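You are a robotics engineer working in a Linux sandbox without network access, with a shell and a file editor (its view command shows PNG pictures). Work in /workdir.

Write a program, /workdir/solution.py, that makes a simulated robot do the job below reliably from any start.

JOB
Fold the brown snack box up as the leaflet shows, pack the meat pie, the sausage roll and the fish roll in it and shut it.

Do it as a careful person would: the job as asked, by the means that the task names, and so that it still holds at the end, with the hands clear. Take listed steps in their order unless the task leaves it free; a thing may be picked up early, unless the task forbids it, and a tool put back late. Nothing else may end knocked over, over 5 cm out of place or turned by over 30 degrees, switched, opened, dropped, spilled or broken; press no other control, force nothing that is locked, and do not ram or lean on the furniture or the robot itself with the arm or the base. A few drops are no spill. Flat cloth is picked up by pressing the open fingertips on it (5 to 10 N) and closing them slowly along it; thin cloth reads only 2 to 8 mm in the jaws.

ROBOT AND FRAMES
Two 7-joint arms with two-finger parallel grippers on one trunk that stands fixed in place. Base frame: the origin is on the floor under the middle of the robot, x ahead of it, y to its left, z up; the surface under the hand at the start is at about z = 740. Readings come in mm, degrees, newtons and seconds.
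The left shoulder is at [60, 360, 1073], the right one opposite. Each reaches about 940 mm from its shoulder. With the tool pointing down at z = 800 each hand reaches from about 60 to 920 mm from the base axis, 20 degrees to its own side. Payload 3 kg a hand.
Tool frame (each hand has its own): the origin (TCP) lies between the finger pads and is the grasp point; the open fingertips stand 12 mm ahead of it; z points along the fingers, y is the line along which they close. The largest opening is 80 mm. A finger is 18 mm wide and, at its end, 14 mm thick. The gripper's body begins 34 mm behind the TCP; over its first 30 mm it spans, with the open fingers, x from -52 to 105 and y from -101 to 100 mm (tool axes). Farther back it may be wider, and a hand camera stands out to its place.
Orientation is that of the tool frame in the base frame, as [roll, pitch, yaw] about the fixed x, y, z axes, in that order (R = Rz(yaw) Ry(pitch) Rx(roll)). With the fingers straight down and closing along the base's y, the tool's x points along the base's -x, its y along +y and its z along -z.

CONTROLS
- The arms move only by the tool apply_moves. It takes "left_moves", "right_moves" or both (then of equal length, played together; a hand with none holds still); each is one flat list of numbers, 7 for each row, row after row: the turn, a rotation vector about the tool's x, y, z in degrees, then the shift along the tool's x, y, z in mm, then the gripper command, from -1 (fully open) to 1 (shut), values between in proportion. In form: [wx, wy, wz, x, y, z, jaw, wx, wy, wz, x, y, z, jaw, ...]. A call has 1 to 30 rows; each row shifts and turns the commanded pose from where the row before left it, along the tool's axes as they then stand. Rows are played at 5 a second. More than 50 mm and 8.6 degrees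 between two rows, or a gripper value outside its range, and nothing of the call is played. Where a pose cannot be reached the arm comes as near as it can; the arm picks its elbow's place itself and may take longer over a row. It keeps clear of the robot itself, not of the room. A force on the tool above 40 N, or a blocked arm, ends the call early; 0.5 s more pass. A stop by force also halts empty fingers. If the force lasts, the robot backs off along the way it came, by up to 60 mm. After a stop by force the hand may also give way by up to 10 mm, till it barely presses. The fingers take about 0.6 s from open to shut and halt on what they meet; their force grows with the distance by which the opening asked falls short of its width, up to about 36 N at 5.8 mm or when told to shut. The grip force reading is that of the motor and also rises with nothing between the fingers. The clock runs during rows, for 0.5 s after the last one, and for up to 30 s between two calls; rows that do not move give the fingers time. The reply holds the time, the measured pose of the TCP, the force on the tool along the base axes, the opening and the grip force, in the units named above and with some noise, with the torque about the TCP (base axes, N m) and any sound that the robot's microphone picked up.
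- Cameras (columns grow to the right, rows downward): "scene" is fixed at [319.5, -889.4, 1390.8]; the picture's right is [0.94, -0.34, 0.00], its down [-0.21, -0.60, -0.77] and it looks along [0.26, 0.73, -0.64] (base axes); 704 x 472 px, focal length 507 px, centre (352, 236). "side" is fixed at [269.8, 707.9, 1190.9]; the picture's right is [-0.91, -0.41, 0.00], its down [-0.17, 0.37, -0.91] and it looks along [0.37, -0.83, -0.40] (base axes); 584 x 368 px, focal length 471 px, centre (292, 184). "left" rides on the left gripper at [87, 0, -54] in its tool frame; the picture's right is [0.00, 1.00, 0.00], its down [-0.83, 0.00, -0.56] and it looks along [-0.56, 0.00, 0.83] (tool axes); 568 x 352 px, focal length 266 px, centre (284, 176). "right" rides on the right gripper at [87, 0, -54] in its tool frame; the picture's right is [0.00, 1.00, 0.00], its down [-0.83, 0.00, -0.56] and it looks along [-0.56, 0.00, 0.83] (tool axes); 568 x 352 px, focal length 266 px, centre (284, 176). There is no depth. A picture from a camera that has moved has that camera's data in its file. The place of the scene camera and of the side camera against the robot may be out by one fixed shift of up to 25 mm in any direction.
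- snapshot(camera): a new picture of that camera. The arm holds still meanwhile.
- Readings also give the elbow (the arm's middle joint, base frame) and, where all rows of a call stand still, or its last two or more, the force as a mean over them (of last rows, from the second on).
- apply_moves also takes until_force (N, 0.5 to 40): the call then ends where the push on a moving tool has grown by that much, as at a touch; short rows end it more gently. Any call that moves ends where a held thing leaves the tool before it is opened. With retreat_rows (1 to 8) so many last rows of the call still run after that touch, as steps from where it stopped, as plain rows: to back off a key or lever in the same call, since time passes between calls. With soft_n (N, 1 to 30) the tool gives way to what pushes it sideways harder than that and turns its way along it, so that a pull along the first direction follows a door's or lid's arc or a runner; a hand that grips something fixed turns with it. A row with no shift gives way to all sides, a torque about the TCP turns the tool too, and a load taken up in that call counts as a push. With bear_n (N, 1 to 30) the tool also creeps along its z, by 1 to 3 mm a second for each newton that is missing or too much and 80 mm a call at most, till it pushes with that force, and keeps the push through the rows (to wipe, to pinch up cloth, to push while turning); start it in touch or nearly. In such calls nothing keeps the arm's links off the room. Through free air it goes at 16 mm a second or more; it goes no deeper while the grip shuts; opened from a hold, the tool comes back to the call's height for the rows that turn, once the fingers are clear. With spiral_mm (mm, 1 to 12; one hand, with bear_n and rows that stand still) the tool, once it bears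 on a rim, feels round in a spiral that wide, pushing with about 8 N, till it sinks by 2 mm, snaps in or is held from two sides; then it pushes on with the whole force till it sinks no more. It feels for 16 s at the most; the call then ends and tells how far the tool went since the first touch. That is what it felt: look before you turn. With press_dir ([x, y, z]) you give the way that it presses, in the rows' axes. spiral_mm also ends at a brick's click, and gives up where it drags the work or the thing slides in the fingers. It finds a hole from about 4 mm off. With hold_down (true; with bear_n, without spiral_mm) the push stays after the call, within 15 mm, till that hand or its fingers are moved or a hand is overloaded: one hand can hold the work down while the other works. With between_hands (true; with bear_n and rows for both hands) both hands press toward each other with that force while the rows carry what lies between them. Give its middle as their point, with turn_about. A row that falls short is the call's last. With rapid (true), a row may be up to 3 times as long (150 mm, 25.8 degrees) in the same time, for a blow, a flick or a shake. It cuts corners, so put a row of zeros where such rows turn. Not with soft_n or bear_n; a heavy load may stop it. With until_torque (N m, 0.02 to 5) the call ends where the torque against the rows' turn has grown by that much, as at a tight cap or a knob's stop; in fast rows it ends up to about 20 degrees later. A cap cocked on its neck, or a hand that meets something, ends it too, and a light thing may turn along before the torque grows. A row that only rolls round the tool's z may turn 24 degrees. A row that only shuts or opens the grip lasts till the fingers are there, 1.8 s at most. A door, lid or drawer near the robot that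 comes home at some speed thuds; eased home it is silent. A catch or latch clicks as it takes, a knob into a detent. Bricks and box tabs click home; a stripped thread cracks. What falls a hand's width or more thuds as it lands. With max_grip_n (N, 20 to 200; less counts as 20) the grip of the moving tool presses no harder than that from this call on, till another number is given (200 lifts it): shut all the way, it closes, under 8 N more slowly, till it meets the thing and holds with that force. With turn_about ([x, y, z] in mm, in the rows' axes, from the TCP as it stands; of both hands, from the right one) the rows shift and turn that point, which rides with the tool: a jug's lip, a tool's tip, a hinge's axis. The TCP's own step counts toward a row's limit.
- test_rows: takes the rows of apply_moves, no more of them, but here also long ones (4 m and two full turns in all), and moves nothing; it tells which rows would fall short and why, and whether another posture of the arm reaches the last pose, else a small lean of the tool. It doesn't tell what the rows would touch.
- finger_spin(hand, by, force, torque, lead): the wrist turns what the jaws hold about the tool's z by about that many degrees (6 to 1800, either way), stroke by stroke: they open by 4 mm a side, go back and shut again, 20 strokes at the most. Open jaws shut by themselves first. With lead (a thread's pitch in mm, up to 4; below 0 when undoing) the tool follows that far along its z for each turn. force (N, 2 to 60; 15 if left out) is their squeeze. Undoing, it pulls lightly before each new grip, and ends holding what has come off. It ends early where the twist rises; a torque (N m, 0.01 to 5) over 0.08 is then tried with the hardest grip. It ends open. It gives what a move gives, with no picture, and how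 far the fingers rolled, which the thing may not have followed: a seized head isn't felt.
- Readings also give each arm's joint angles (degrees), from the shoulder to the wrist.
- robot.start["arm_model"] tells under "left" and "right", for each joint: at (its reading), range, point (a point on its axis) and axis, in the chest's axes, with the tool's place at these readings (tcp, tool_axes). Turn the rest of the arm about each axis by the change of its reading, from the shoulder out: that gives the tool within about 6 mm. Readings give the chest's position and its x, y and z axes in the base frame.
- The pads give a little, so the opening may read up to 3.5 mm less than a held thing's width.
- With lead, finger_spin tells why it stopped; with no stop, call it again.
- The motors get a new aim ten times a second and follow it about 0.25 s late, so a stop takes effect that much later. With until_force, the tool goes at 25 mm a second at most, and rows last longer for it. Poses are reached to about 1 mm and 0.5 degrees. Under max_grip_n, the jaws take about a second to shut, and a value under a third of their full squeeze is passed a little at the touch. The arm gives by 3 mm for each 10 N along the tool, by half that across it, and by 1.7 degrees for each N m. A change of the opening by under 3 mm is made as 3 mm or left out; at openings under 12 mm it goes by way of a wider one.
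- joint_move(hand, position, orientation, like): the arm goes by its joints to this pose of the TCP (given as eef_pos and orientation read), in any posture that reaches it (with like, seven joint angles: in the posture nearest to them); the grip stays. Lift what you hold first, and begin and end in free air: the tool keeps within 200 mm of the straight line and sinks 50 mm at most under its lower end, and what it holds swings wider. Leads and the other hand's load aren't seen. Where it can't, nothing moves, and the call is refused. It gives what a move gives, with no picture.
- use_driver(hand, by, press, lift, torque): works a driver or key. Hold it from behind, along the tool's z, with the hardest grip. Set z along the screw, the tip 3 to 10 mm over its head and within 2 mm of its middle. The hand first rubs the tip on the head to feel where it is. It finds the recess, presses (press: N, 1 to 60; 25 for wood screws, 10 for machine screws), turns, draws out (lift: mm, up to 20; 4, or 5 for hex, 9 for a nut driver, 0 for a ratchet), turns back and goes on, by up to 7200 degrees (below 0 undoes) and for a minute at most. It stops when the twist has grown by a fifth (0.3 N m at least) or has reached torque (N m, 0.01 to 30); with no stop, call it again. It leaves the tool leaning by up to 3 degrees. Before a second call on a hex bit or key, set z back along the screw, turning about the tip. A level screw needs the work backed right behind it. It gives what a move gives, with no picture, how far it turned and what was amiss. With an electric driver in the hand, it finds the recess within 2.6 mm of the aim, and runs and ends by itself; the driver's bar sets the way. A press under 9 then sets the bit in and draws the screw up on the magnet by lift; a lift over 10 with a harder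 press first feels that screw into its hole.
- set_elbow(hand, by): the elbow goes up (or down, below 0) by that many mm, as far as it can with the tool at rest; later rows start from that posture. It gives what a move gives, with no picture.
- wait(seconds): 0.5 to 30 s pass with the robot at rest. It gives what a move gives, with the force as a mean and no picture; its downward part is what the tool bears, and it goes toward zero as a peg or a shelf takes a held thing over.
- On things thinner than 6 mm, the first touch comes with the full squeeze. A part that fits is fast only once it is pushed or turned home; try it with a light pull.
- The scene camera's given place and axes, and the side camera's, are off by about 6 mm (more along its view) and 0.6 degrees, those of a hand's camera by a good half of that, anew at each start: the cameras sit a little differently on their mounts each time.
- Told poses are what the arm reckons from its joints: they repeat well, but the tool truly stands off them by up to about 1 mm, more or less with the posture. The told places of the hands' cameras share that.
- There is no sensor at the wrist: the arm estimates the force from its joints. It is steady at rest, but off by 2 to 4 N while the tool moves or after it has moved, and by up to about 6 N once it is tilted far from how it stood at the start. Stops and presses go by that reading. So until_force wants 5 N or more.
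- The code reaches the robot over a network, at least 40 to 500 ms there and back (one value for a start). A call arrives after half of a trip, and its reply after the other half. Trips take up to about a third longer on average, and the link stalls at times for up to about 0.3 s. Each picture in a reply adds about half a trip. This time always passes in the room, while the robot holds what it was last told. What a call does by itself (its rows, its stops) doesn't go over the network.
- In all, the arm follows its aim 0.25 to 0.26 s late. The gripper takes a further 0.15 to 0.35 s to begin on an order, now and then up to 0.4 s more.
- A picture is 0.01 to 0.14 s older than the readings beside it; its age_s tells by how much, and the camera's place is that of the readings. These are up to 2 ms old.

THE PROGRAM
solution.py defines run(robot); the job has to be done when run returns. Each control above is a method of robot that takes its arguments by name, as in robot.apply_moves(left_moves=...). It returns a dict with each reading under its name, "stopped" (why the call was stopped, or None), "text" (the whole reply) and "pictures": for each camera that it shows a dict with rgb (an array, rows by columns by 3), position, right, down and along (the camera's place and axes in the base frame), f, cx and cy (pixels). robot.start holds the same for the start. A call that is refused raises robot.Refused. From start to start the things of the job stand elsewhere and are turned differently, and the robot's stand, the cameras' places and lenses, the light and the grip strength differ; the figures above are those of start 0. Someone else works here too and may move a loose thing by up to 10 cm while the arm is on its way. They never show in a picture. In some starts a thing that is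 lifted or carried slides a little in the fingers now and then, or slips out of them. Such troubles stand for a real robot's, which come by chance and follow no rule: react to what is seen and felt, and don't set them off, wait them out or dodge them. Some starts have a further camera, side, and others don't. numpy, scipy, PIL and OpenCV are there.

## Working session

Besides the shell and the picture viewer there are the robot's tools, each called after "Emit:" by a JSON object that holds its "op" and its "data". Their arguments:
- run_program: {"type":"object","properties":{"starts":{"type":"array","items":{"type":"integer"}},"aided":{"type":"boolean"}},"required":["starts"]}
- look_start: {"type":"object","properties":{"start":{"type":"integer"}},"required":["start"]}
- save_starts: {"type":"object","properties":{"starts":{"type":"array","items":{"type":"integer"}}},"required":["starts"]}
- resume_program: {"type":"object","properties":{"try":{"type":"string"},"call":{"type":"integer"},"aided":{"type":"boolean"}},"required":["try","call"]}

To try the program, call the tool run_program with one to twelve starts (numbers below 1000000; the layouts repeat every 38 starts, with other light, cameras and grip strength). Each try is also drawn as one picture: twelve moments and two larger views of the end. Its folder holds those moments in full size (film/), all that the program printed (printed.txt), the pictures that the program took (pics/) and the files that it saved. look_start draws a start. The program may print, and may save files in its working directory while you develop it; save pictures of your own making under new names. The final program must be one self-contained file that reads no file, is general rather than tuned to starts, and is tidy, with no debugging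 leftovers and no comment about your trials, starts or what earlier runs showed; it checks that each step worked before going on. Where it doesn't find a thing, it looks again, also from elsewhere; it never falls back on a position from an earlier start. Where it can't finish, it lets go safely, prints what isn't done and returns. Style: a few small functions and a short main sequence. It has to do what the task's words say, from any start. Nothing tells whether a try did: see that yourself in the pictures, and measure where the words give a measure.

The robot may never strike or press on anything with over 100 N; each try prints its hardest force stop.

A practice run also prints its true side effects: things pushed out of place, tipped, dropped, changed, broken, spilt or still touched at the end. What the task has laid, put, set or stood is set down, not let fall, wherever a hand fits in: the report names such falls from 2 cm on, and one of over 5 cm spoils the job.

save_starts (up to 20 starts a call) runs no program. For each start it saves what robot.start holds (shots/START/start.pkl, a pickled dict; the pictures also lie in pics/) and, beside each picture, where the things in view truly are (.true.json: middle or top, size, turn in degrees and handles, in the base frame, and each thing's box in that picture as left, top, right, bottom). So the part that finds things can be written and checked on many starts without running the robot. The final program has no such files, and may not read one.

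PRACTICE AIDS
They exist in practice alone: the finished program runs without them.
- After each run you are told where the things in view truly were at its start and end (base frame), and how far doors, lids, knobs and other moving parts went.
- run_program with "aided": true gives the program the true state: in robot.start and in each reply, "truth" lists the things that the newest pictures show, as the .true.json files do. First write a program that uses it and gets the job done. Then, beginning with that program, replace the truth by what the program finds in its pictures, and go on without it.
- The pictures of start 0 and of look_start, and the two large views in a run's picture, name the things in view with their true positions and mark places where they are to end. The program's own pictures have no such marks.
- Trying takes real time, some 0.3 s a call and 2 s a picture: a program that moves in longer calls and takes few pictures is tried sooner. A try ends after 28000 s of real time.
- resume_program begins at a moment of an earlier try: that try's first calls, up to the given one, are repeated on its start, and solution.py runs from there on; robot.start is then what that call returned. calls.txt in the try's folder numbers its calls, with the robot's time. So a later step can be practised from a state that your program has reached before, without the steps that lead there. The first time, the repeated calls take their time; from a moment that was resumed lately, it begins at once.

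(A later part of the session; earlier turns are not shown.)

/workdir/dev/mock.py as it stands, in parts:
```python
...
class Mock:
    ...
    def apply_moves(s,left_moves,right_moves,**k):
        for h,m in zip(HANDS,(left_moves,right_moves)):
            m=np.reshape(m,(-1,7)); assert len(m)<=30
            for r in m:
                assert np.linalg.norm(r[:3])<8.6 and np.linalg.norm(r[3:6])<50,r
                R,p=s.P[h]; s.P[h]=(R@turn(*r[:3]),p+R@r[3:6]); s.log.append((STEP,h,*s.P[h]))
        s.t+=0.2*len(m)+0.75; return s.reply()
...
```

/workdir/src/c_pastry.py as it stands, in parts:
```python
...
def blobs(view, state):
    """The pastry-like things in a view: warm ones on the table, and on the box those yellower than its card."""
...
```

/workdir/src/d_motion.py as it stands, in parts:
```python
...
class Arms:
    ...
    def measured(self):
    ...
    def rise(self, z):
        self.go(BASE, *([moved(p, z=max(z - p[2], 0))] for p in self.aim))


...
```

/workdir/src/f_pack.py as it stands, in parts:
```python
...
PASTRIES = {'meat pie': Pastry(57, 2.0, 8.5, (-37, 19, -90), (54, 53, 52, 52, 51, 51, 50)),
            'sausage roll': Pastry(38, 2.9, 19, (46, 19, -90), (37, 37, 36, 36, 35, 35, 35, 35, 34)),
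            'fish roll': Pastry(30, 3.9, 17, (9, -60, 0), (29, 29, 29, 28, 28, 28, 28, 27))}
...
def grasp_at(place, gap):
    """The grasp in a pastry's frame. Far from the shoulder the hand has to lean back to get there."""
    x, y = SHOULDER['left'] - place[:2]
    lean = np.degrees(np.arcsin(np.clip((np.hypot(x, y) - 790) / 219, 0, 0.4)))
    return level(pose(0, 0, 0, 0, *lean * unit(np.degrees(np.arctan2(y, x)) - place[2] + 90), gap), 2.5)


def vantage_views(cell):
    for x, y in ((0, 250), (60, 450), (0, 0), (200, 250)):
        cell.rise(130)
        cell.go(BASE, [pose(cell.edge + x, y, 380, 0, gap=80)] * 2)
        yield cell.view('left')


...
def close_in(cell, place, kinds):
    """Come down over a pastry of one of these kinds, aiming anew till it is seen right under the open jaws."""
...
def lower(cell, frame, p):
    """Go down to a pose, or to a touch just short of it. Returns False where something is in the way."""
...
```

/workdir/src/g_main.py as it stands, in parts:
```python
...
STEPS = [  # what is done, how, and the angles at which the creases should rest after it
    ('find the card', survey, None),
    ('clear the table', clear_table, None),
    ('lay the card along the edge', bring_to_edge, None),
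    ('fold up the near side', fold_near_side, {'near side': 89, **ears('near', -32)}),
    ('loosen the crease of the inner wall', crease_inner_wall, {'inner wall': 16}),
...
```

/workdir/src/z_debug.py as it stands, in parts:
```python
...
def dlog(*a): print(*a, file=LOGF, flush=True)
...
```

```bash
cd /workdir; cat > dev/x11.py <<'EOF'
def exp(cell):
    R = cell.robot
    def fmt(r, t0): return f"{r['clock']-t0:.1f}:{r['left_opening']}/{r['left_finger_force']:.1f}"+'!'*bool(r.get('stopped'))
    def go(*qs):
        t0 = cell.reading['clock']; r = cell.reading = R.apply_moves(left_moves=[v for q in qs for v in (0, 0, 0, 0, 0, 0, 1-q/40)]); return fmt(r, t0)
    def wait():
        t0 = cell.reading['clock']; r = cell.reading = R.wait(seconds=0.5); return fmt(r, t0)[4:]
    O = lambda: cell.reading['left_opening']
    for kind, target in {'meat pie': 52, 'sausage roll': 35.2, 'fish roll': 27.3}.items():
        found = None
        for _ in range(3):
            for view in vantage_views(cell):
                seen = blobs(view, cell.box)
                if len(seen) >= 3: break
            found, place = close_in(cell, min(seen, key=partial(unlikeness, kind=kind)).place, [kind])
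            if found: break
        w = PASTRIES[kind].width
        lower(cell, place, grasp_at(place, w+18))
        n = 3 if kind == 'meat pie' else 2
        for k in range(10):
            o = [go(target+3*n)]
            for _ in range(n):
                o.append(go(O()-2.1) if k % 2 == 0 else go(O()-2.1, O()-1.4))
            o += [wait(), wait()]
            dlog('T', kind[:4], 'S%d' % (k % 2+1), *o); go(w+10)
        go(w+18); cell.aim = cell.measured(); cell.aim[0, 6] = w+18; cell.rise(130)
    raise SystemExit
STEPS[1] = ('clear the table', exp, None)
EOF
python mk.py extra=dev/x11.py
```

```text
1262 lines
```

Emit:
{"op": "run_program", "data": {"starts": [36,23], "aided": true}}

```text
start 36: the program ran to its end; ended at 299 s after 246 calls; force stops 0; side effects: none; picture: runs/114_start36/film.png
truly, at the start (base frame, mm): brown snack box middle [660.0, -168.0, 741.0], turned 163.0 degrees; meat pie middle [511.0, 125.0, 753.0], turned 138.0 degrees; brown snack box inside top [660.0, -170.0, 743.0], turned 163.0 degrees; sausage roll middle [654.0, 133.0, 753.0], turned 121.0 degrees; fish roll middle [752.0, 389.0, 752.0], turned 4.0 degrees; brown snack box back wall middle [625.0, -286.0, 741.0], turned to -0.0 degrees (shut 90.0, open 0.0); brown snack box right back ear middle [512.0, -252.0, 741.0], turned to 0.0 degrees (shut 90.0, open 0.0); brown snack box right side middle [547.0, -134.0, 741.0], turned to 0.0 degrees (shut 90.0, open 0.0); brown snack box left back ear middle [738.0, -319.0, 741.0], turned to 0.0 degrees (shut 90.0, open 0.0); brown snack box lid middle [591.0, -399.0, 741.0], turned to 0.0 degrees (shut 90.0, open 0.0); brown snack box left side middle [773.0, -202.0, 741.0], turned to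 0.0 degrees (shut 90.0, open 0.0); brown snack box right lid wing middle [486.0, -372.0, 741.0], turned to 0.0 degrees (shut 90.0, open 0.0); brown snack box left lid wing middle [693.0, -433.0, 741.0], turned to 0.0 degrees (shut 90.0, open 0.0); brown snack box front wall middle [695.0, -50.0, 741.0], turned to -0.0 degrees (shut 90.0, open 0.0); brown snack box right front ear middle [582.0, -17.0, 741.0], turned to -0.0 degrees (shut 90.0, open 0.0); brown snack box wall top middle [704.0, -21.0, 741.0], turned to -0.0 degrees (shut 90.0, open 0.0)
truly, at the end (base frame, mm): brown snack box middle [660.0, -168.0, 741.0], turned 163.0 degrees; meat pie middle [511.0, 127.0, 753.0], turned 137.0 degrees; brown snack box inside top [660.0, -170.0, 743.0], turned 163.0 degrees; sausage roll middle [655.0, 134.0, 753.0], turned 121.0 degrees; fish roll middle [752.0, 388.0, 752.0], turned 4.0 degrees; brown snack box lid middle [591.0, -399.0, 741.0], turned to 0.0 degrees (shut 90.0, open 0.0); brown snack box lid flap middle [558.0, -508.0, 741.0], turned to 0.0 degrees (shut 90.0, open 0.0); brown snack box right lid wing middle [486.0, -372.0, 741.0], turned to 0.0 degrees (shut 90.0, open 0.0); brown snack box left lid wing middle [693.0, -433.0, 741.0], turned to 0.0 degrees (shut 90.0, open 0.0); brown snack box back wall middle [625.0, -286.0, 741.0], turned to -0.0 degrees (shut 90.0, open 0.0); brown snack box right back ear middle [512.0, -252.0, 741.0], turned to 0.0 degrees (shut 90.0, open 0.0); brown snack box left back ear middle [738.0, -319.0, 741.0], turned to 0.0 degrees (shut 90.0, open 0.0); brown snack box right side middle [547.0, -134.0, 741.0], turned to 0.0 degrees (shut 90.0, open 0.0); brown snack box left side middle [773.0, -202.0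, 741.0], turned to 0.0 degrees (shut 90.0, open 0.0); brown snack box inner wall middle [712.0, 7.0, 741.0], turned to -0.0 degrees (shut 90.0, open 0.0); brown snack box wall top middle [704.0, -21.0, 741.0], turned to -0.0 degrees (shut 90.0, open 0.0)
truly, parts that move: brown snack box back wall turns from 90 (shut) to 0 (open) degrees: -0 at the start, -0 to -0 on the way, -0 at the end; brown snack box right back ear turns from 90 (shut) to 0 (open) degrees: 0 at the start, 0 to 0 on the way, 0 at the end; brown snack box right side turns from 90 (shut) to 0 (open) degrees: 0 at the start, 0 to 0 on the way, 0 at the end; brown snack box left back ear turns from 90 (shut) to 0 (open) degrees: 0 at the start, 0 to 0 on the way, 0 at the end; brown snack box lid turns from 90 (shut) to 0 (open) degrees: 0 at the start, 0 to 0 on the way, 0 at the end; brown snack box left side turns from 90 (shut) to 0 (open) degrees: 0 at the start, 0 to 0 on the way, 0 at the end; brown snack box right lid wing turns from 90 (shut) to 0 (open) degrees: 0 at the start, 0 to 0 on the way, 0 at the end; brown snack box left lid wing turns from 90 (shut) to 0 (open) degrees: 0 at the start, 0 to 0 on the way, 0 at the end

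start 23: the program ran to its end; ended at 315 s after 252 calls; force stops 0; side effects: none; picture: runs/114_start23/film.png
truly, at the start (base frame, mm): brown snack box middle [655.0, -108.0, 741.0], turned 151.0 degrees; meat pie middle [614.0, 199.0, 753.0], turned -153.0 degrees; brown snack box inside top [654.0, -110.0, 743.0], turned 151.0 degrees; sausage roll middle [795.0, 225.0, 753.0], turned 126.0 degrees; fish roll middle [564.0, 325.0, 752.0], turned -168.0 degrees; brown snack box right back ear middle [493.0, -158.0, 741.0], turned to 0.0 degrees (shut 90.0, open 0.0); brown snack box back wall middle [596.0, -216.0, 741.0], turned to -0.0 degrees (shut 90.0, open 0.0); brown snack box right lid wing middle [442.0, -270.0, 741.0], turned to 0.0 degrees (shut 90.0, open 0.0); brown snack box lid middle [538.0, -319.0, 741.0], turned to 0.0 degrees (shut 90.0, open 0.0); brown snack box right side middle [552.0, -51.0, 741.0], turned to 0.0 degrees (shut 90.0, open 0.0); brown snack box left back ear middle [699.0, -272.0, 741.0], turned to 0.0 degrees (shut 90.0, open 0.0); brown snack box left lid wing middle [631.0, -374.0, 741.0], turned to 0.0 degrees (shut 90.0, open 0.0); brown snack box lid flap middle [484.0, -418.0, 741.0], turned to 0.0 degrees (shut 90.0, open 0.0); brown snack box left side middle [759.0, -165.0, 741.0], turned to 0.0 degrees (shut 90.0, open 0.0); brown snack box right front ear middle [611.0, 56.0, 741.0], turned to -0.0 degrees (shut 90.0, open 0.0); brown snack box front wall middle [715.0, 0.0, 741.0], turned to -0.0 degrees (shut 90.0, open 0.0)
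truly, at the end (base frame, mm): brown snack box middle [655.0, -108.0, 741.0], turned 151.0 degrees; meat pie middle [613.0, 200.0, 753.0], turned -153.0 degrees; brown snack box inside top [654.0, -110.0, 743.0], turned 151.0 degrees; sausage roll middle [832.0, 147.0, 753.0], turned 127.0 degrees; fish roll middle [564.0, 325.0, 752.0], turned -168.0 degrees; brown snack box lid middle [538.0, -319.0, 741.0], turned to 0.0 degrees (shut 90.0, open 0.0); brown snack box left lid wing middle [631.0, -374.0, 741.0], turned to 0.0 degrees (shut 90.0, open 0.0); brown snack box lid flap middle [484.0, -418.0, 741.0], turned to 0.0 degrees (shut 90.0, open 0.0); brown snack box back wall middle [596.0, -216.0, 741.0], turned to -0.0 degrees (shut 90.0, open 0.0); brown snack box right lid wing middle [442.0, -270.0, 741.0], turned to 0.0 degrees (shut 90.0, open 0.0); brown snack box left back ear middle [699.0, -272.0, 741.0], turned to 0.0 degrees (shut 90.0, open 0.0); brown snack box right front ear middle [611.0, 56.0, 741.0], turned to -0.0 degrees (shut 90.0, open 0.0); brown snack box right back ear middle [493.0, -158.0, 741.0], turned to 0.0 degrees (shut 90.0, open 0.0); brown snack box left side middle [759.0, -165.0, 741.0], turned to 0.0 degrees (shut 90.0, open 0.0); brown snack box inner wall middle [743.0, 52.0, 741.0], turned to -0.0 degrees (shut 90.0, open 0.0); brown snack box wall top middle [729.0, 26.0, 741.0], turned to -0.0 degrees (shut 90.0, open 0.0)
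truly, parts that move: brown snack box right back ear turns from 90 (shut) to 0 (open) degrees: 0 at the start, 0 to 0 on the way, 0 at the end; brown snack box back wall turns from 90 (shut) to 0 (open) degrees: -0 at the start, -0 to -0 on the way, -0 at the end; brown snack box right lid wing turns from 90 (shut) to 0 (open) degrees: 0 at the start, 0 to 0 on the way, 0 at the end; brown snack box lid turns from 90 (shut) to 0 (open) degrees: 0 at the start, 0 to 0 on the way, 0 at the end; brown snack box right side turns from 90 (shut) to 0 (open) degrees: 0 at the start, 0 to 0 on the way, 0 at the end; brown snack box left back ear turns from 90 (shut) to 0 (open) degrees: 0 at the start, 0 to 0 on the way, 0 at the end; brown snack box left lid wing turns from 90 (shut) to 0 (open) degrees: 0 at the start, 0 to 0 on the way, 0 at the end; brown snack box lid flap turns from 90 (shut) to 0 (open) degrees: 0 at the start, 0 to 0 on the way, 0 at the end
```

```bash
cd /workdir; grep -h "^T " runs/114_*/log.txt | cut -c3-
```

```text
meat S1 1.2:61.1/0.1 1.3:58.0/0.2 1.3:55.1/0.3 1.0:46.0/7.9! 52.5/9.4 53.3/1.1
meat S2 1.3:61.1/0.1 1.0:58.2/0.1 1.5:55.4/0.3 1.8:54.3/0.2 54.3/1.0 54.3/1.2
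meat S1 1.1:61.4/0.0 1.3:58.5/0.0 1.3:55.4/0.1 1.2:46.3/8.5! 53.3/0.7 53.3/1.0
meat S2 1.0:61.4/0.0 1.5:58.2/0.1 1.5:55.4/0.9 2.2:54.1/1.0 54.1/0.7 54.1/0.4
meat S1 1.2:61.1/0.0 1.3:58.0/0.1 1.3:55.1/0.3 1.2:51.7/1.3! 51.7/1.5 51.7/1.8
meat S2 1.2:60.6/0.1 1.0:57.7/0.1 1.0:54.9/0.8 1.9:54.9/0.5 54.1/0.0 47.6/10.4
meat S1 1.0:61.4/0.0 1.3:58.5/0.1 1.3:55.4/0.7 1.2:46.3/7.7! 53.8/1.4 53.8/0.9
meat S2 1.1:60.6/0.1 1.0:57.7/0.2 1.0:54.9/0.8 2.0:54.9/1.0 53.3/1.3 53.0/0.9
meat S1 1.2:61.1/0.1 1.3:58.0/0.1 1.4:55.4/0.4 1.2:52.8/1.1! 52.8/1.3 52.8/1.1
meat S2 1.3:60.6/0.1 1.0:57.7/0.0 1.5:54.9/0.8 2.3:52.8/3.9 53.0/0.8 53.0/1.1
saus S1 1.3:41.1/0.0 1.3:38.2/0.4 1.7:35.9/0.2 36.1/1.6 36.1/0.4
saus S2 1.2:41.1/0.1 1.0:38.2/0.0 1.6:35.6/0.4 35.4/0.2 35.4/0.8
saus S1 1.0:41.3/0.1 1.3:38.5/0.2 1.4:35.6/0.9 35.6/0.8 35.6/0.7
saus S2 1.1:41.6/0.2 1.0:38.5/0.0 1.5:35.9/1.1 35.9/0.5 35.9/0.4
saus S1 1.0:40.8/0.1 1.4:37.7/0.0 1.3:35.1/0.7 35.1/0.1 35.1/0.9
saus S2 1.0:41.1/0.1 1.5:38.2/0.1 1.1:35.4/1.2 35.4/0.5 35.4/0.7
saus S1 1.3:41.3/0.0 1.3:38.2/0.0 1.3:35.6/0.0 35.6/0.8 35.6/0.4
saus S2 1.2:41.6/0.0 1.1:38.5/0.1 1.5:35.9/1.0 35.9/0.5 35.9/0.4
saus S1 1.0:40.8/0.0 1.3:37.7/0.1 1.3:35.1/0.8 35.1/0.6 35.1/0.5
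saus S2 1.2:41.1/0.0 1.1:38.0/0.0 1.0:35.4/1.1 35.4/1.2 35.4/0.7
fish S1 1.2:33.0/0.1 1.4:30.2/0.3 1.1:27.6/1.8! 27.6/1.2 27.6/1.1
fish S2 1.2:33.5/0.1 1.5:30.7/0.1 1.7:29.4/0.1 29.4/0.1 29.4/0.1
fish S1 1.2:33.5/0.1 1.3:30.4/0.0 1.3:27.8/1.2 27.8/0.3 27.8/1.0
fish S2 1.2:32.8/0.1 1.1:29.9/0.1 1.5:27.0/0.7 27.0/0.3 27.0/1.6
fish S1 1.2:33.0/0.0 1.3:30.2/0.0 1.4:27.3/1.0 27.6/1.1 27.3/0.8
fish S2 1.0:33.3/0.2 1.0:30.4/0.0 1.5:27.8/1.2 27.8/0.6 27.8/0.7
fish S1 1.1:33.8/0.1 1.3:30.7/0.1 1.3:28.1/0.4 28.1/1.0 28.1/1.2
fish S2 1.2:33.0/0.1 1.0:29.9/0.1 1.6:27.3/0.8 27.3/0.7 27.3/0.9
fish S1 1.3:33.3/0.2 1.3:30.4/0.1 1.3:27.6/0.5 27.8/0.5 27.6/0.7
fish S2 1.3:33.5/0.1 1.5:30.7/0.0 1.5:27.8/0.5 28.1/0.9 28.1/1.1
meat S1 1.1:61.0/0.1 1.3:58.0/0.2 1.3:55.2/0.5 1.1:52.0/1.9! 51.8/2.2 51.8/1.7
meat S2 1.2:60.7/0.0 1.5:57.7/0.1 1.0:55.2/0.8 1.7:54.3/1.2 54.3/0.6 54.3/1.2
meat S1 1.0:61.2/0.0 1.3:58.2/0.0 1.2:55.4/0.7 1.2:63.2/0.0! 52.7/1.8 52.7/1.6
meat S2 1.0:60.7/0.1 1.0:57.7/0.1 1.0:55.0/0.3 1.7:55.2/0.8 52.2/1.0 52.2/1.8
meat S1 1.2:61.4/0.2 1.3:58.2/0.1 1.3:55.4/0.3 1.6:53.4/0.7 53.4/1.2 53.1/1.4
meat S2 1.0:61.2/0.0 1.5:58.2/0.0 1.0:55.4/0.6 1.7:55.4/1.2 51.8/2.5 53.4/0.7
meat S1 1.0:61.4/0.0 1.3:58.2/0.0 1.3:55.4/0.0 1.2:46.5/8.4! 52.9/2.7 52.7/1.7
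meat S2 1.2:60.5/0.0 1.0:57.5/0.0 1.0:54.7/0.6 1.4:51.5/1.8 53.4/4.7 53.8/5.9
meat S1 1.0:60.7/0.1 1.2:57.7/0.1 1.3:55.0/0.7 1.0:51.8/2.4 51.5/1.3 51.5/1.9
meat S2 1.2:60.5/0.0 1.0:57.5/0.2 1.5:54.7/0.3 1.7:52.9/0.8 52.9/2.1 52.7/1.2
saus S1 1.0:40.7/0.0 1.3:38.0/0.2 1.1:35.4/1.7! 35.4/1.3 35.2/1.7
saus S2 1.2:41.4/0.1 1.0:38.4/0.1 1.7:34.3/1.5 36.6/4.2 36.8/0.0
saus S1 1.0:40.7/0.2 1.3:37.7/0.1 1.3:35.2/1.0 35.2/0.9 35.2/0.2
saus S2 1.2:41.2/0.1 1.0:38.2/0.0 1.0:35.4/0.5 35.4/0.7 35.4/1.1
saus S1 1.2:41.4/0.0 1.3:38.4/0.1 1.3:35.6/0.5 35.6/1.2 35.6/1.3
saus S2 1.2:40.7/0.2 1.5:37.7/0.0 1.5:35.0/0.6 35.0/0.5 35.2/1.2
saus S1 1.2:41.2/0.1 1.3:38.2/0.1 1.3:35.4/0.6 35.4/1.0 35.4/0.8
saus S2 1.1:41.4/0.0 1.0:38.4/0.0 1.5:35.6/1.1 35.6/1.0 35.6/0.5
saus S1 1.2:41.6/0.1 1.3:38.6/0.0 1.3:36.1/0.8 36.1/0.8 36.1/0.7
saus S2 1.2:40.9/0.0 1.5:38.0/0.0 1.5:35.2/0.9 35.2/0.5 35.2/0.5
fish S1 1.2:32.9/0.0 1.3:29.9/0.4 1.1:21.9/10.9! 27.4/0.0 27.4/0.0
fish S2 1.2:33.4/0.1 1.0:30.4/0.1 1.5:27.4/0.0 27.4/0.0 27.4/0.0
fish S1 1.2:33.4/0.1 1.3:30.4/0.0 1.3:27.4/0.1 27.4/0.1 27.4/0.0
fish S2 1.0:33.4/0.1 1.5:30.4/0.1 1.0:27.4/0.0 27.4/0.1 27.4/0.0
fish S1 1.4:33.4/0.0 1.3:30.4/0.1 1.3:27.4/0.1 27.4/0.1 27.4/0.1
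fish S2 1.1:33.4/0.1 1.5:30.4/0.1 1.5:27.4/0.1 27.4/0.0 27.4/0.1
fish S1 1.0:33.4/0.0 1.3:30.4/0.2 1.3:27.4/0.1 27.4/0.1 27.4/0.1
fish S2 1.2:33.4/0.0 1.5:30.4/0.0 1.5:27.4/0.1 27.4/0.0 27.4/0.0
fish S1 1.2:33.4/0.1 1.3:30.4/0.1 1.3:27.4/0.0 27.4/0.0 27.4/0.0
fish S2 1.2:33.4/0.0 1.5:30.4/0.0 1.0:27.4/0.0 27.4/0.1 27.4/0.0
```

```bash
cd /workdir; for d in $(grep -l "dlog('W'" runs/*/solution.py); do d=$(dirname $d); echo $d; grep -E "^W|FAILED" $d/log.txt | cut -c1-250; done
```

```text
runs/105_start0
W saus c 39.9/0.0 | air 35.0/0.2 | F4 e1.1 35.0/0.5 | F11 e4.0 35.0/0.1 | F16 e7.6 35.0/0.1 | F21 e10.1 35.0/0.5 | up 35.0/0.0 d8 z6,-10 | carried 35.0/0.1 d22 z-25
W saus c 39.9/0.1 | air 35.0/0.0 | F3 e-0.8 35.0/0.0 | F4 e0.1 35.0/0.1 | F10 e4.5 35.3/1.3 | F19 e9.5 35.3/1.9 | up 35.0/0.1 d8 z6,-10 | carried 35.0/0.0 d24 z-25
W saus c 39.6/1.2 | air 35.3/0.1 | F1 e-0.9 35.3/0.1 | F3 e1.1 35.6/0.1 | F8 e4.5 35.6/0.8 | F18 e9.6 36.0/1.9 | up 35.3/0.1 d8 z6,-10 | carried 35.3/0.0 d26 z-25
W saus c 39.6/0.0 | air 34.6/0.1 | F1 e-1.1 34.6/0.0 | F4 e0.6 34.6/0.2 | F9 e4.5 34.6/0.1 | F19 e9.6 35.0/1.0 | up 34.6/0.0 d6 z6,-10 | carried 34.6/0.0 d16 z-25
W fish c 32.0/0.0 | air 27.1/0.1 | F8 e1.7 27.1/0.1 | F11 e4.0 27.1/0.3 | F18 e6.2 27.1/0.3 | F22 e8.7 27.1/1.1 | up 27.1/0.0 d6 z5,-11 | carried 27.1/0.1 d18 z-26
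W fish c 32.0/0.2 | air 27.1/0.0 | F2 e0.2 27.1/0.1 | F1 e0.2 27.1/0.0 | F8 e3.5 27.1/1.0 | F19 e8.5 27.1/0.2 | up 27.1/0.1 d8 z5,-11 | carried 27.1/0.0 d21 z-26
W fish c 31.0/0.1 | air 27.1/0.1 | F-0 e0.0 27.1/0.0 | F-2 e0.2 27.1/0.1 | F6 e3.2 27.1/0.9 | F16 e8.4 27.1/0.6 | up 27.1/0.0 d9 z5,-11 | carried 27.1/0.1 d22 z-26
W fish c 31.0/0.0 | air 27.1/0.1 | F-1 e-0.3 27.1/0.2 | F-1 e-0.2 27.1/0.2 | F6 e3.1 27.1/0.4 | F16 e8.3 27.1/0.0 | up 27.1/0.0 d8 z5,-11 | carried 27.1/0.0 d21 z-26
W meat c 58.1/0.0 | air 52.1/0.1 | F0 e-0.3 52.1/0.1 | F0 e-0.2 52.1/0.0 | F5 e2.5 52.1/0.2 | F13 e6.2 52.1/0.0 | up 52.1/0.2 d12 z9,-7 | carried 52.1/0.1 d28 z-22
W meat c 58.1/0.0 | air 52.1/0.0 | F2 e-0.2 52.1/0.1 | F-1 e0.0 52.1/0.1 | F2 e1.1 52.1/0.0 | F13 e4.9 52.1/0.1 | up 52.1/0.0 d14 z8,-7 | carried 52.1/0.0 d29 z-22
W meat c 58.1/0.0 | air 52.1/0.0 | F-1 e-0.3 52.1/0.0 | F1 e-0.1 52.1/0.1 | F3 e0.7 52.1/0.0 | F11 e4.9 52.1/0.0 | up 52.1/0.0 d12 z8,-7 | carried 52.1/0.0 d30 z-22
W meat c 58.4/0.1 | air 52.1/0.0 | F2 e0.0 52.1/0.0 | F3 e-0.3 52.1/0.0 | F3 e0.5 52.5/0.1 | F13 e4.8 52.5/0.3 | up 52.1/0.0 d13 z8,-7 | carried 52.1/0.1 d29 z-22
runs/105_start36
W saus c 40.0/0.0 | air 35.0/0.2 | F6 e1.3 35.2/0.3 | F10 e3.2 35.2/0.7 | F14 e5.6 35.2/0.4 | F19 e7.8 35.2/0.3 | up 35.0/0.2 d11 z5,-11 | carried 35.0/0.0 d23 z-26
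W saus c 40.2/0.7 | air 34.7/0.2 | F1 e-1.0 34.7/0.0 | F2 e-1.1 34.7/0.0 | F11 e2.1 35.2/0.4 | F20 e7.8 35.2/0.9 | up 34.7/0.0 d10 z5,-11 | carried 34.7/0.0 d26 z-26
W saus c 39.8/0.1 | air 35.0/0.1 | F1 e-1.4 35.0/0.1 | F2 e-0.8 35.0/0.2 | F9 e2.3 35.2/0.9 | F20 e7.5 35.6/2.0 | up 35.0/0.1 d9 z5,-11 | carried 35.0/0.1 d20 z-26
W saus c 39.1/0.0 | air 35.2/0.0 | F1 e-0.7 35.2/0.0 | F2 e-0.8 35.2/0.0 | F8 e2.5 35.2/0.6 | F19 e7.6 35.6/2.1 | up 35.2/0.0 d8 z5,-11 | carried 35.2/0.1 d19 z-26
W fish c 31.5/0.3 | air 26.7/0.0 | F5 e0.1 26.7/0.3 | F11 e3.7 26.9/0.1 | F15 e5.8 26.9/0.7 | F19 e8.9 26.9/1.3 | up 26.7/0.0 d8 z5,-11 | carried 26.7/0.0 d22 z-26
W fish c 32.0/0.5 | air 26.9/0.0 | F2 e-1.9 26.9/0.1 | F4 e-0.9 26.9/0.6 | F12 e2.8 27.1/1.0 | F21 e8.3 27.1/1.2 | up 26.9/0.1 d10 z5,-11 | carried 26.9/0.0 d25 z-26
  FAILED stopped in row 9 (left hand): the force on the tool passed its limit at 40 N (the readings are from after the stop); the commanded pose is now the measured one
W meat c 58.0/0.1 | air 52.0/0.0 | F3 e-0.4 52.0/0.0 | F2 e-1.2 52.0/0.0 | F6 e1.9 52.0/0.0 | F16 e5.3 52.0/0.0 | up 52.0/0.0 d10 z9,-6 | carried 52.0/0.1 d26 z-21
W meat c 58.9/0.1 | air 52.9/0.2 | F3 e-0.5 52.9/0.1 | F1 e-0.4 52.9/0.1 | F5 e1.0 52.9/0.0 | F16 e5.1 52.7/0.1 | up 52.9/0.0 d9 z8,-6 | carried 52.9/0.1 d27 z-21
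W meat c 58.9/0.1 | air 52.9/0.1 | F2 e-0.5 52.9/0.1 | F2 e-1.0 52.9/0.1 | F6 e1.1 52.7/0.0 | F14 e4.8 52.7/0.0 | up 52.9/0.1 d10 z8,-6 | carried 52.9/0.0 d28 z-21
W meat c 58.7/0.1 | air 52.7/0.0 | F0 e-0.5 52.7/0.0 | F1 e-0.7 52.7/0.0 | F6 e0.8 52.7/0.0 | F16 e5.0 52.4/0.0 | up 52.7/0.0 d11 z8,-6 | carried 52.7/0.0 d27 z-21
```

```bash
cd /workdir; cat > dev/x11.py <<'EOF'
def exp(cell):
    R = cell.robot
    def fmt(r, t0): return f"{r['clock']-t0:.1f}:{r['left_opening']}/{r['left_finger_force']:.1f}"+'!'*bool(r.get('stopped'))
    def go(*qs, m=0):
        t0 = cell.reading['clock']; r = cell.reading = R.apply_moves(left_moves=[v for k, q in enumerate(qs) for v in (0, 0, 0, 0, 0, m*(-1)**(k+1), 1-q/40)]); return fmt(r, t0)
    def wait():
        t0 = cell.reading['clock']; r = cell.reading = R.wait(seconds=0.5); return fmt(r, t0)[4:]
    O = lambda: cell.reading['left_opening']
    for kind, target in {'meat pie': 54, 'sausage roll': 35.9, 'fish roll': 27.9}.items():
        found = None
        for _ in range(3):
            for view in vantage_views(cell):
                seen = blobs(view, cell.box)
                if len(seen) >= 3: break
            found, place = close_in(cell, min(seen, key=partial(unlikeness, kind=kind)).place, [kind])
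            if found: break
        w = PASTRIES[kind].width
        lower(cell, place, grasp_at(place, w+18))
        for k in range(10):
            o = [go(target+6), go(O()-2.1)]
            o.append(go(O()-2.2, O()-1.25, O()-1.25, O()-1.25, m=1))
            o += [wait(), wait()]
            dlog('T', kind[:4], *o); go(w+10)
        go(w+18); cell.aim = cell.measured(); cell.aim[0, 6] = w+18; cell.rise(130)
    raise SystemExit
STEPS[1] = ('clear the table', exp, None)
EOF
python mk.py extra=dev/x11.py
```

```text
1260 lines
```

Emit:
{"op": "run_program", "data": {"starts": [36,23], "aided": true}}

```text
start 36: the program ran to its end; ended at 305 s after 247 calls; force stops 0; side effects: none; picture: runs/115_start36/film.png
truly, at the start (base frame, mm): brown snack box middle [660.0, -168.0, 741.0], turned 163.0 degrees; meat pie middle [511.0, 125.0, 753.0], turned 138.0 degrees; brown snack box inside top [660.0, -170.0, 743.0], turned 163.0 degrees; sausage roll middle [654.0, 133.0, 753.0], turned 121.0 degrees; fish roll middle [752.0, 389.0, 752.0], turned 4.0 degrees; brown snack box back wall middle [625.0, -286.0, 741.0], turned to -0.0 degrees (shut 90.0, open 0.0); brown snack box right back ear middle [512.0, -252.0, 741.0], turned to 0.0 degrees (shut 90.0, open 0.0); brown snack box right side middle [547.0, -134.0, 741.0], turned to 0.0 degrees (shut 90.0, open 0.0); brown snack box left back ear middle [738.0, -319.0, 741.0], turned to 0.0 degrees (shut 90.0, open 0.0); brown snack box lid middle [591.0, -399.0, 741.0], turned to 0.0 degrees (shut 90.0, open 0.0); brown snack box left side middle [773.0, -202.0, 741.0], turned to 0.0 degrees (shut 90.0, open 0.0); brown snack box right lid wing middle [486.0, -372.0, 741.0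], turned to 0.0 degrees (shut 90.0, open 0.0); brown snack box left lid wing middle [693.0, -433.0, 741.0], turned to 0.0 degrees (shut 90.0, open 0.0); brown snack box front wall middle [695.0, -50.0, 741.0], turned to -0.0 degrees (shut 90.0, open 0.0); brown snack box right front ear middle [582.0, -17.0, 741.0], turned to -0.0 degrees (shut 90.0, open 0.0); brown snack box wall top middle [704.0, -21.0, 741.0], turned to -0.0 degrees (shut 90.0, open 0.0)
truly, at the end (base frame, mm): brown snack box middle [660.0, -168.0, 741.0], turned 163.0 degrees; meat pie middle [511.0, 126.0, 753.0], turned 138.0 degrees; brown snack box inside top [660.0, -170.0, 743.0], turned 163.0 degrees; sausage roll middle [619.0, 208.0, 753.0], turned 120.0 degrees; fish roll middle [752.0, 387.0, 752.0], turned 3.0 degrees; brown snack box lid middle [591.0, -399.0, 741.0], turned to 0.0 degrees (shut 90.0, open 0.0); brown snack box lid flap middle [558.0, -508.0, 741.0], turned to 0.0 degrees (shut 90.0, open 0.0); brown snack box right lid wing middle [486.0, -372.0, 741.0], turned to 0.0 degrees (shut 90.0, open 0.0); brown snack box left lid wing middle [693.0, -433.0, 741.0], turned to 0.0 degrees (shut 90.0, open 0.0); brown snack box back wall middle [625.0, -286.0, 741.0], turned to -0.0 degrees (shut 90.0, open 0.0); brown snack box right back ear middle [512.0, -252.0, 741.0], turned to 0.0 degrees (shut 90.0, open 0.0); brown snack box left back ear middle [738.0, -319.0, 741.0], turned to 0.0 degrees (shut 90.0, open 0.0); brown snack box right side middle [547.0, -134.0, 741.0], turned to 0.0 degrees (shut 90.0, open 0.0); brown snack box left side middle [773.0, -202.0, 741.0], turned to 0.0 degrees (shut 90.0, open 0.0); brown snack box inner wall middle [712.0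, 7.0, 741.0], turned to -0.0 degrees (shut 90.0, open 0.0); brown snack box wall top middle [704.0, -21.0, 741.0], turned to -0.0 degrees (shut 90.0, open 0.0)
truly, parts that move: brown snack box back wall turns from 90 (shut) to 0 (open) degrees: -0 at the start, -0 to -0 on the way, -0 at the end; brown snack box right back ear turns from 90 (shut) to 0 (open) degrees: 0 at the start, 0 to 0 on the way, 0 at the end; brown snack box right side turns from 90 (shut) to 0 (open) degrees: 0 at the start, 0 to 0 on the way, 0 at the end; brown snack box left back ear turns from 90 (shut) to 0 (open) degrees: 0 at the start, 0 to 0 on the way, 0 at the end; brown snack box lid turns from 90 (shut) to 0 (open) degrees: 0 at the start, 0 to 0 on the way, 0 at the end; brown snack box left side turns from 90 (shut) to 0 (open) degrees: 0 at the start, 0 to 0 on the way, 0 at the end; brown snack box right lid wing turns from 90 (shut) to 0 (open) degrees: 0 at the start, 0 to 0 on the way, 0 at the end; brown snack box left lid wing turns from 90 (shut) to 0 (open) degrees: 0 at the start, 0 to 0 on the way, 0 at the end

start 23: the program ran to its end; ended at 303 s after 236 calls; force stops 0; side effects: none; picture: runs/115_start23/film.png
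truly, at the start (base frame, mm): brown snack box middle [655.0, -108.0, 741.0], turned 151.0 degrees; meat pie middle [614.0, 199.0, 753.0], turned -153.0 degrees; brown snack box inside top [654.0, -110.0, 743.0], turned 151.0 degrees; sausage roll middle [795.0, 225.0, 753.0], turned 126.0 degrees; fish roll middle [564.0, 325.0, 752.0], turned -168.0 degrees; brown snack box right back ear middle [493.0, -158.0, 741.0], turned to 0.0 degrees (shut 90.0, open 0.0); brown snack box back wall middle [596.0, -216.0, 741.0], turned to -0.0 degrees (shut 90.0, open 0.0); brown snack box right lid wing middle [442.0, -270.0, 741.0], turned to 0.0 degrees (shut 90.0, open 0.0); brown snack box lid middle [538.0, -319.0, 741.0], turned to 0.0 degrees (shut 90.0, open 0.0); brown snack box right side middle [552.0, -51.0, 741.0], turned to 0.0 degrees (shut 90.0, open 0.0); brown snack box left back ear middle [699.0, -272.0, 741.0], turned to 0.0 degrees (shut 90.0, open 0.0); brown snack box left lid wing middle [631.0, -374.0, 741.0], turned to 0.0 degrees (shut 90.0, open 0.0); brown snack box lid flap middle [484.0, -418.0, 741.0], turned to 0.0 degrees (shut 90.0, open 0.0); brown snack box left side middle [759.0, -165.0, 741.0], turned to 0.0 degrees (shut 90.0, open 0.0); brown snack box right front ear middle [611.0, 56.0, 741.0], turned to -0.0 degrees (shut 90.0, open 0.0); brown snack box front wall middle [715.0, 0.0, 741.0], turned to -0.0 degrees (shut 90.0, open 0.0)
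truly, at the end (base frame, mm): brown snack box middle [655.0, -108.0, 741.0], turned 151.0 degrees; meat pie middle [613.0, 200.0, 753.0], turned -154.0 degrees; brown snack box inside top [654.0, -110.0, 743.0], turned 151.0 degrees; sausage roll middle [796.0, 226.0, 753.0], turned 126.0 degrees; fish roll middle [564.0, 326.0, 752.0], turned -168.0 degrees; brown snack box lid middle [538.0, -319.0, 741.0], turned to 0.0 degrees (shut 90.0, open 0.0); brown snack box left lid wing middle [631.0, -374.0, 741.0], turned to 0.0 degrees (shut 90.0, open 0.0); brown snack box lid flap middle [484.0, -418.0, 741.0], turned to 0.0 degrees (shut 90.0, open 0.0); brown snack box back wall middle [596.0, -216.0, 741.0], turned to -0.0 degrees (shut 90.0, open 0.0); brown snack box right lid wing middle [442.0, -270.0, 741.0], turned to 0.0 degrees (shut 90.0, open 0.0); brown snack box left back ear middle [699.0, -272.0, 741.0], turned to 0.0 degrees (shut 90.0, open 0.0); brown snack box right front ear middle [611.0, 56.0, 741.0], turned to -0.0 degrees (shut 90.0, open 0.0); brown snack box right back ear middle [493.0, -158.0, 741.0], turned to 0.0 degrees (shut 90.0, open 0.0); brown snack box left side middle [759.0, -165.0, 741.0], turned to 0.0 degrees (shut 90.0, open 0.0); brown snack box inner wall middle [743.0, 52.0, 741.0], turned to -0.0 degrees (shut 90.0, open 0.0); brown snack box wall top middle [729.0, 26.0, 741.0], turned to -0.0 degrees (shut 90.0, open 0.0)
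truly, parts that move: brown snack box right back ear turns from 90 (shut) to 0 (open) degrees: 0 at the start, 0 to 0 on the way, 0 at the end; brown snack box back wall turns from 90 (shut) to 0 (open) degrees: -0 at the start, -0 to -0 on the way, -0 at the end; brown snack box right lid wing turns from 90 (shut) to 0 (open) degrees: 0 at the start, 0 to 0 on the way, 0 at the end; brown snack box lid turns from 90 (shut) to 0 (open) degrees: 0 at the start, 0 to 0 on the way, 0 at the end; brown snack box right side turns from 90 (shut) to 0 (open) degrees: 0 at the start, 0 to 0 on the way, 0 at the end; brown snack box left back ear turns from 90 (shut) to 0 (open) degrees: 0 at the start, 0 to 0 on the way, 0 at the end; brown snack box left lid wing turns from 90 (shut) to 0 (open) degrees: 0 at the start, 0 to 0 on the way, 0 at the end; brown snack box lid flap turns from 90 (shut) to 0 (open) degrees: 0 at the start, 0 to 0 on the way, 0 at the end
```

```bash
cd /workdir; grep -h "^T " runs/115_*/log.txt | cut -c3- | cut -d' ' -f1,3-
```

```text
meat 1.3:56.9/0.3 2.0:55.6/0.4 55.6/0.6 55.6/0.2
meat 1.3:56.7/0.1 1.5:55.1/0.7 55.1/0.5 55.1/0.3
meat 1.3:56.9/0.0 1.9:55.6/0.2 55.6/0.3 55.4/0.2
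meat 1.3:56.7/0.8 1.4:55.1/1.1 55.1/0.1 55.1/0.2
meat 1.4:56.9/0.1 1.9:55.9/0.4 55.9/0.7 55.9/0.6
meat 1.5:56.9/0.0 1.9:55.9/0.4 55.9/0.4 55.9/0.3
meat 1.3:56.9/0.0 2.0:56.2/0.3 55.4/0.1 55.4/0.0
meat 1.4:56.7/0.8 1.9:53.6/1.1 56.7/0.0 54.9/0.8
meat 1.3:56.9/0.2 2.2:55.4/0.0 55.4/0.2 55.4/0.1
meat 1.3:56.7/0.5 1.9:55.9/0.4 48.4/6.4 55.4/0.6
saus 1.5:39.0/0.2 1.4:36.4/1.1 36.4/1.1 36.4/1.3
saus 1.3:39.5/0.0 1.4:36.9/1.3 36.7/0.6 36.7/0.8
saus 1.4:38.7/0.1 1.4:36.4/2.5 36.1/1.1 36.1/1.6
saus 1.3:39.0/0.0 1.4:36.9/1.9 36.9/1.7 36.9/1.9
saus 1.3:39.0/0.1 1.4:36.4/2.2 36.4/1.7 36.4/1.4
saus 1.3:38.5/0.1 1.5:36.1/2.3 36.1/1.3 36.1/1.8
saus 1.3:39.3/0.0 1.4:36.4/1.3 36.7/0.7 36.7/0.8
saus 1.3:38.5/0.0 1.9:37.2/0.1 37.2/0.3 37.2/0.2
saus 1.3:39.3/0.1 1.5:36.7/1.3 36.7/1.1 36.9/0.7
saus 1.3:38.7/0.0 1.4:36.1/0.7 36.1/1.0 36.1/0.6
fish 1.3:30.9/0.1 1.5:28.6/1.2 28.3/0.9 28.3/0.8
fish 1.3:31.5/0.1 1.4:28.9/1.3 28.9/1.5 28.9/1.5
fish 1.4:30.9/0.0 1.4:28.3/1.0 28.3/1.5 28.3/0.6
fish 1.4:31.2/0.0 1.5:28.6/0.9 28.6/0.5 28.6/1.1
fish 1.3:30.7/0.1 1.9:29.6/0.1 29.6/0.0 29.6/0.1
fish 1.3:30.7/0.0 1.4:27.8/0.3 27.8/0.6 27.8/1.1
fish 1.4:30.9/0.1 1.4:28.1/0.7 28.1/1.3 28.1/0.8
fish 1.3:31.2/0.1 1.5:28.3/0.9 28.6/0.3 28.6/0.7
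fish 1.3:30.4/0.0 1.4:27.8/1.7 27.8/1.4 27.8/0.8
fish 1.4:30.9/0.1 1.4:28.1/1.1 28.3/0.9 28.3/1.4
meat 1.3:57.0/0.2 1.9:55.9/0.0 55.9/0.2 55.9/0.8
meat 1.3:57.0/0.2 1.4:54.3/0.9 54.3/0.6 54.3/1.3
meat 1.3:57.3/0.1 1.4:54.5/0.5 54.5/0.7 54.5/0.7
meat 1.3:57.5/0.2 1.9:56.8/0.0 55.9/5.0 56.8/0.0
meat 1.3:56.8/0.1 1.9:55.4/0.5 55.4/0.9 55.4/0.5
meat 1.3:56.8/0.3 1.4:54.7/0.7 54.5/0.3 54.5/0.5
meat 1.3:56.8/0.7 1.9:55.0/0.9 55.0/0.3 55.0/0.4
meat 1.3:57.0/0.0 2.1:56.1/0.3 56.1/0.4 56.1/0.7
meat 1.3:57.3/0.0 1.4:54.5/0.3 54.5/0.8 54.5/0.9
meat 1.3:57.5/0.1 1.4:54.7/1.0 54.7/0.7 54.7/1.1
saus 1.3:38.9/0.2 1.4:36.1/0.9 36.1/1.2 36.1/1.4
saus 1.3:39.1/0.1 1.4:36.6/1.3 36.6/0.6 36.6/1.0
saus 1.3:38.6/0.1 1.9:37.5/0.0 37.5/0.1 37.5/0.1
saus 1.2:38.4/0.1 1.4:35.9/1.3 35.9/1.6 35.9/1.1
saus 1.3:38.9/0.1 1.4:36.3/1.2 36.1/1.0 36.1/1.1
saus 1.3:39.1/0.1 1.4:36.6/0.9 36.6/1.1 36.6/1.1
saus 1.3:38.4/0.1 1.4:35.9/1.6 35.9/1.3 35.9/1.2
saus 1.3:38.9/0.0 1.4:36.1/0.7 36.3/1.7 36.1/0.9
saus 1.4:39.1/0.0 1.4:36.6/1.2 36.6/1.3 36.6/1.1
saus 1.3:38.6/0.1 1.4:36.1/1.2 35.9/0.7 35.9/1.1
fish 1.3:31.1/0.1 1.4:28.5/2.0 28.5/1.4 28.5/1.9
fish 1.3:30.6/0.1 1.9:29.4/0.1 29.4/0.2 29.4/0.0
fish 1.3:31.5/0.0 1.4:28.8/1.0 28.8/1.0 28.8/0.2
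fish 1.3:30.8/0.1 1.4:28.3/1.0 28.3/1.0 28.3/1.6
fish 1.3:31.3/0.0 1.4:28.5/0.5 28.5/1.0 28.5/1.2
fish 1.3:30.6/0.0 1.5:28.1/0.9 28.1/1.1 28.1/1.1
fish 1.3:31.1/0.1 1.4:28.3/0.8 28.3/1.2 28.3/1.1
fish 1.3:31.5/0.1 1.3:28.8/0.9 28.8/0.7 28.8/0.3
fish 1.3:30.6/0.1 1.4:28.1/1.1 28.1/1.3 28.1/1.5
fish 1.3:31.1/0.2 1.4:28.3/1.1 28.5/1.3 28.5/1.1
```

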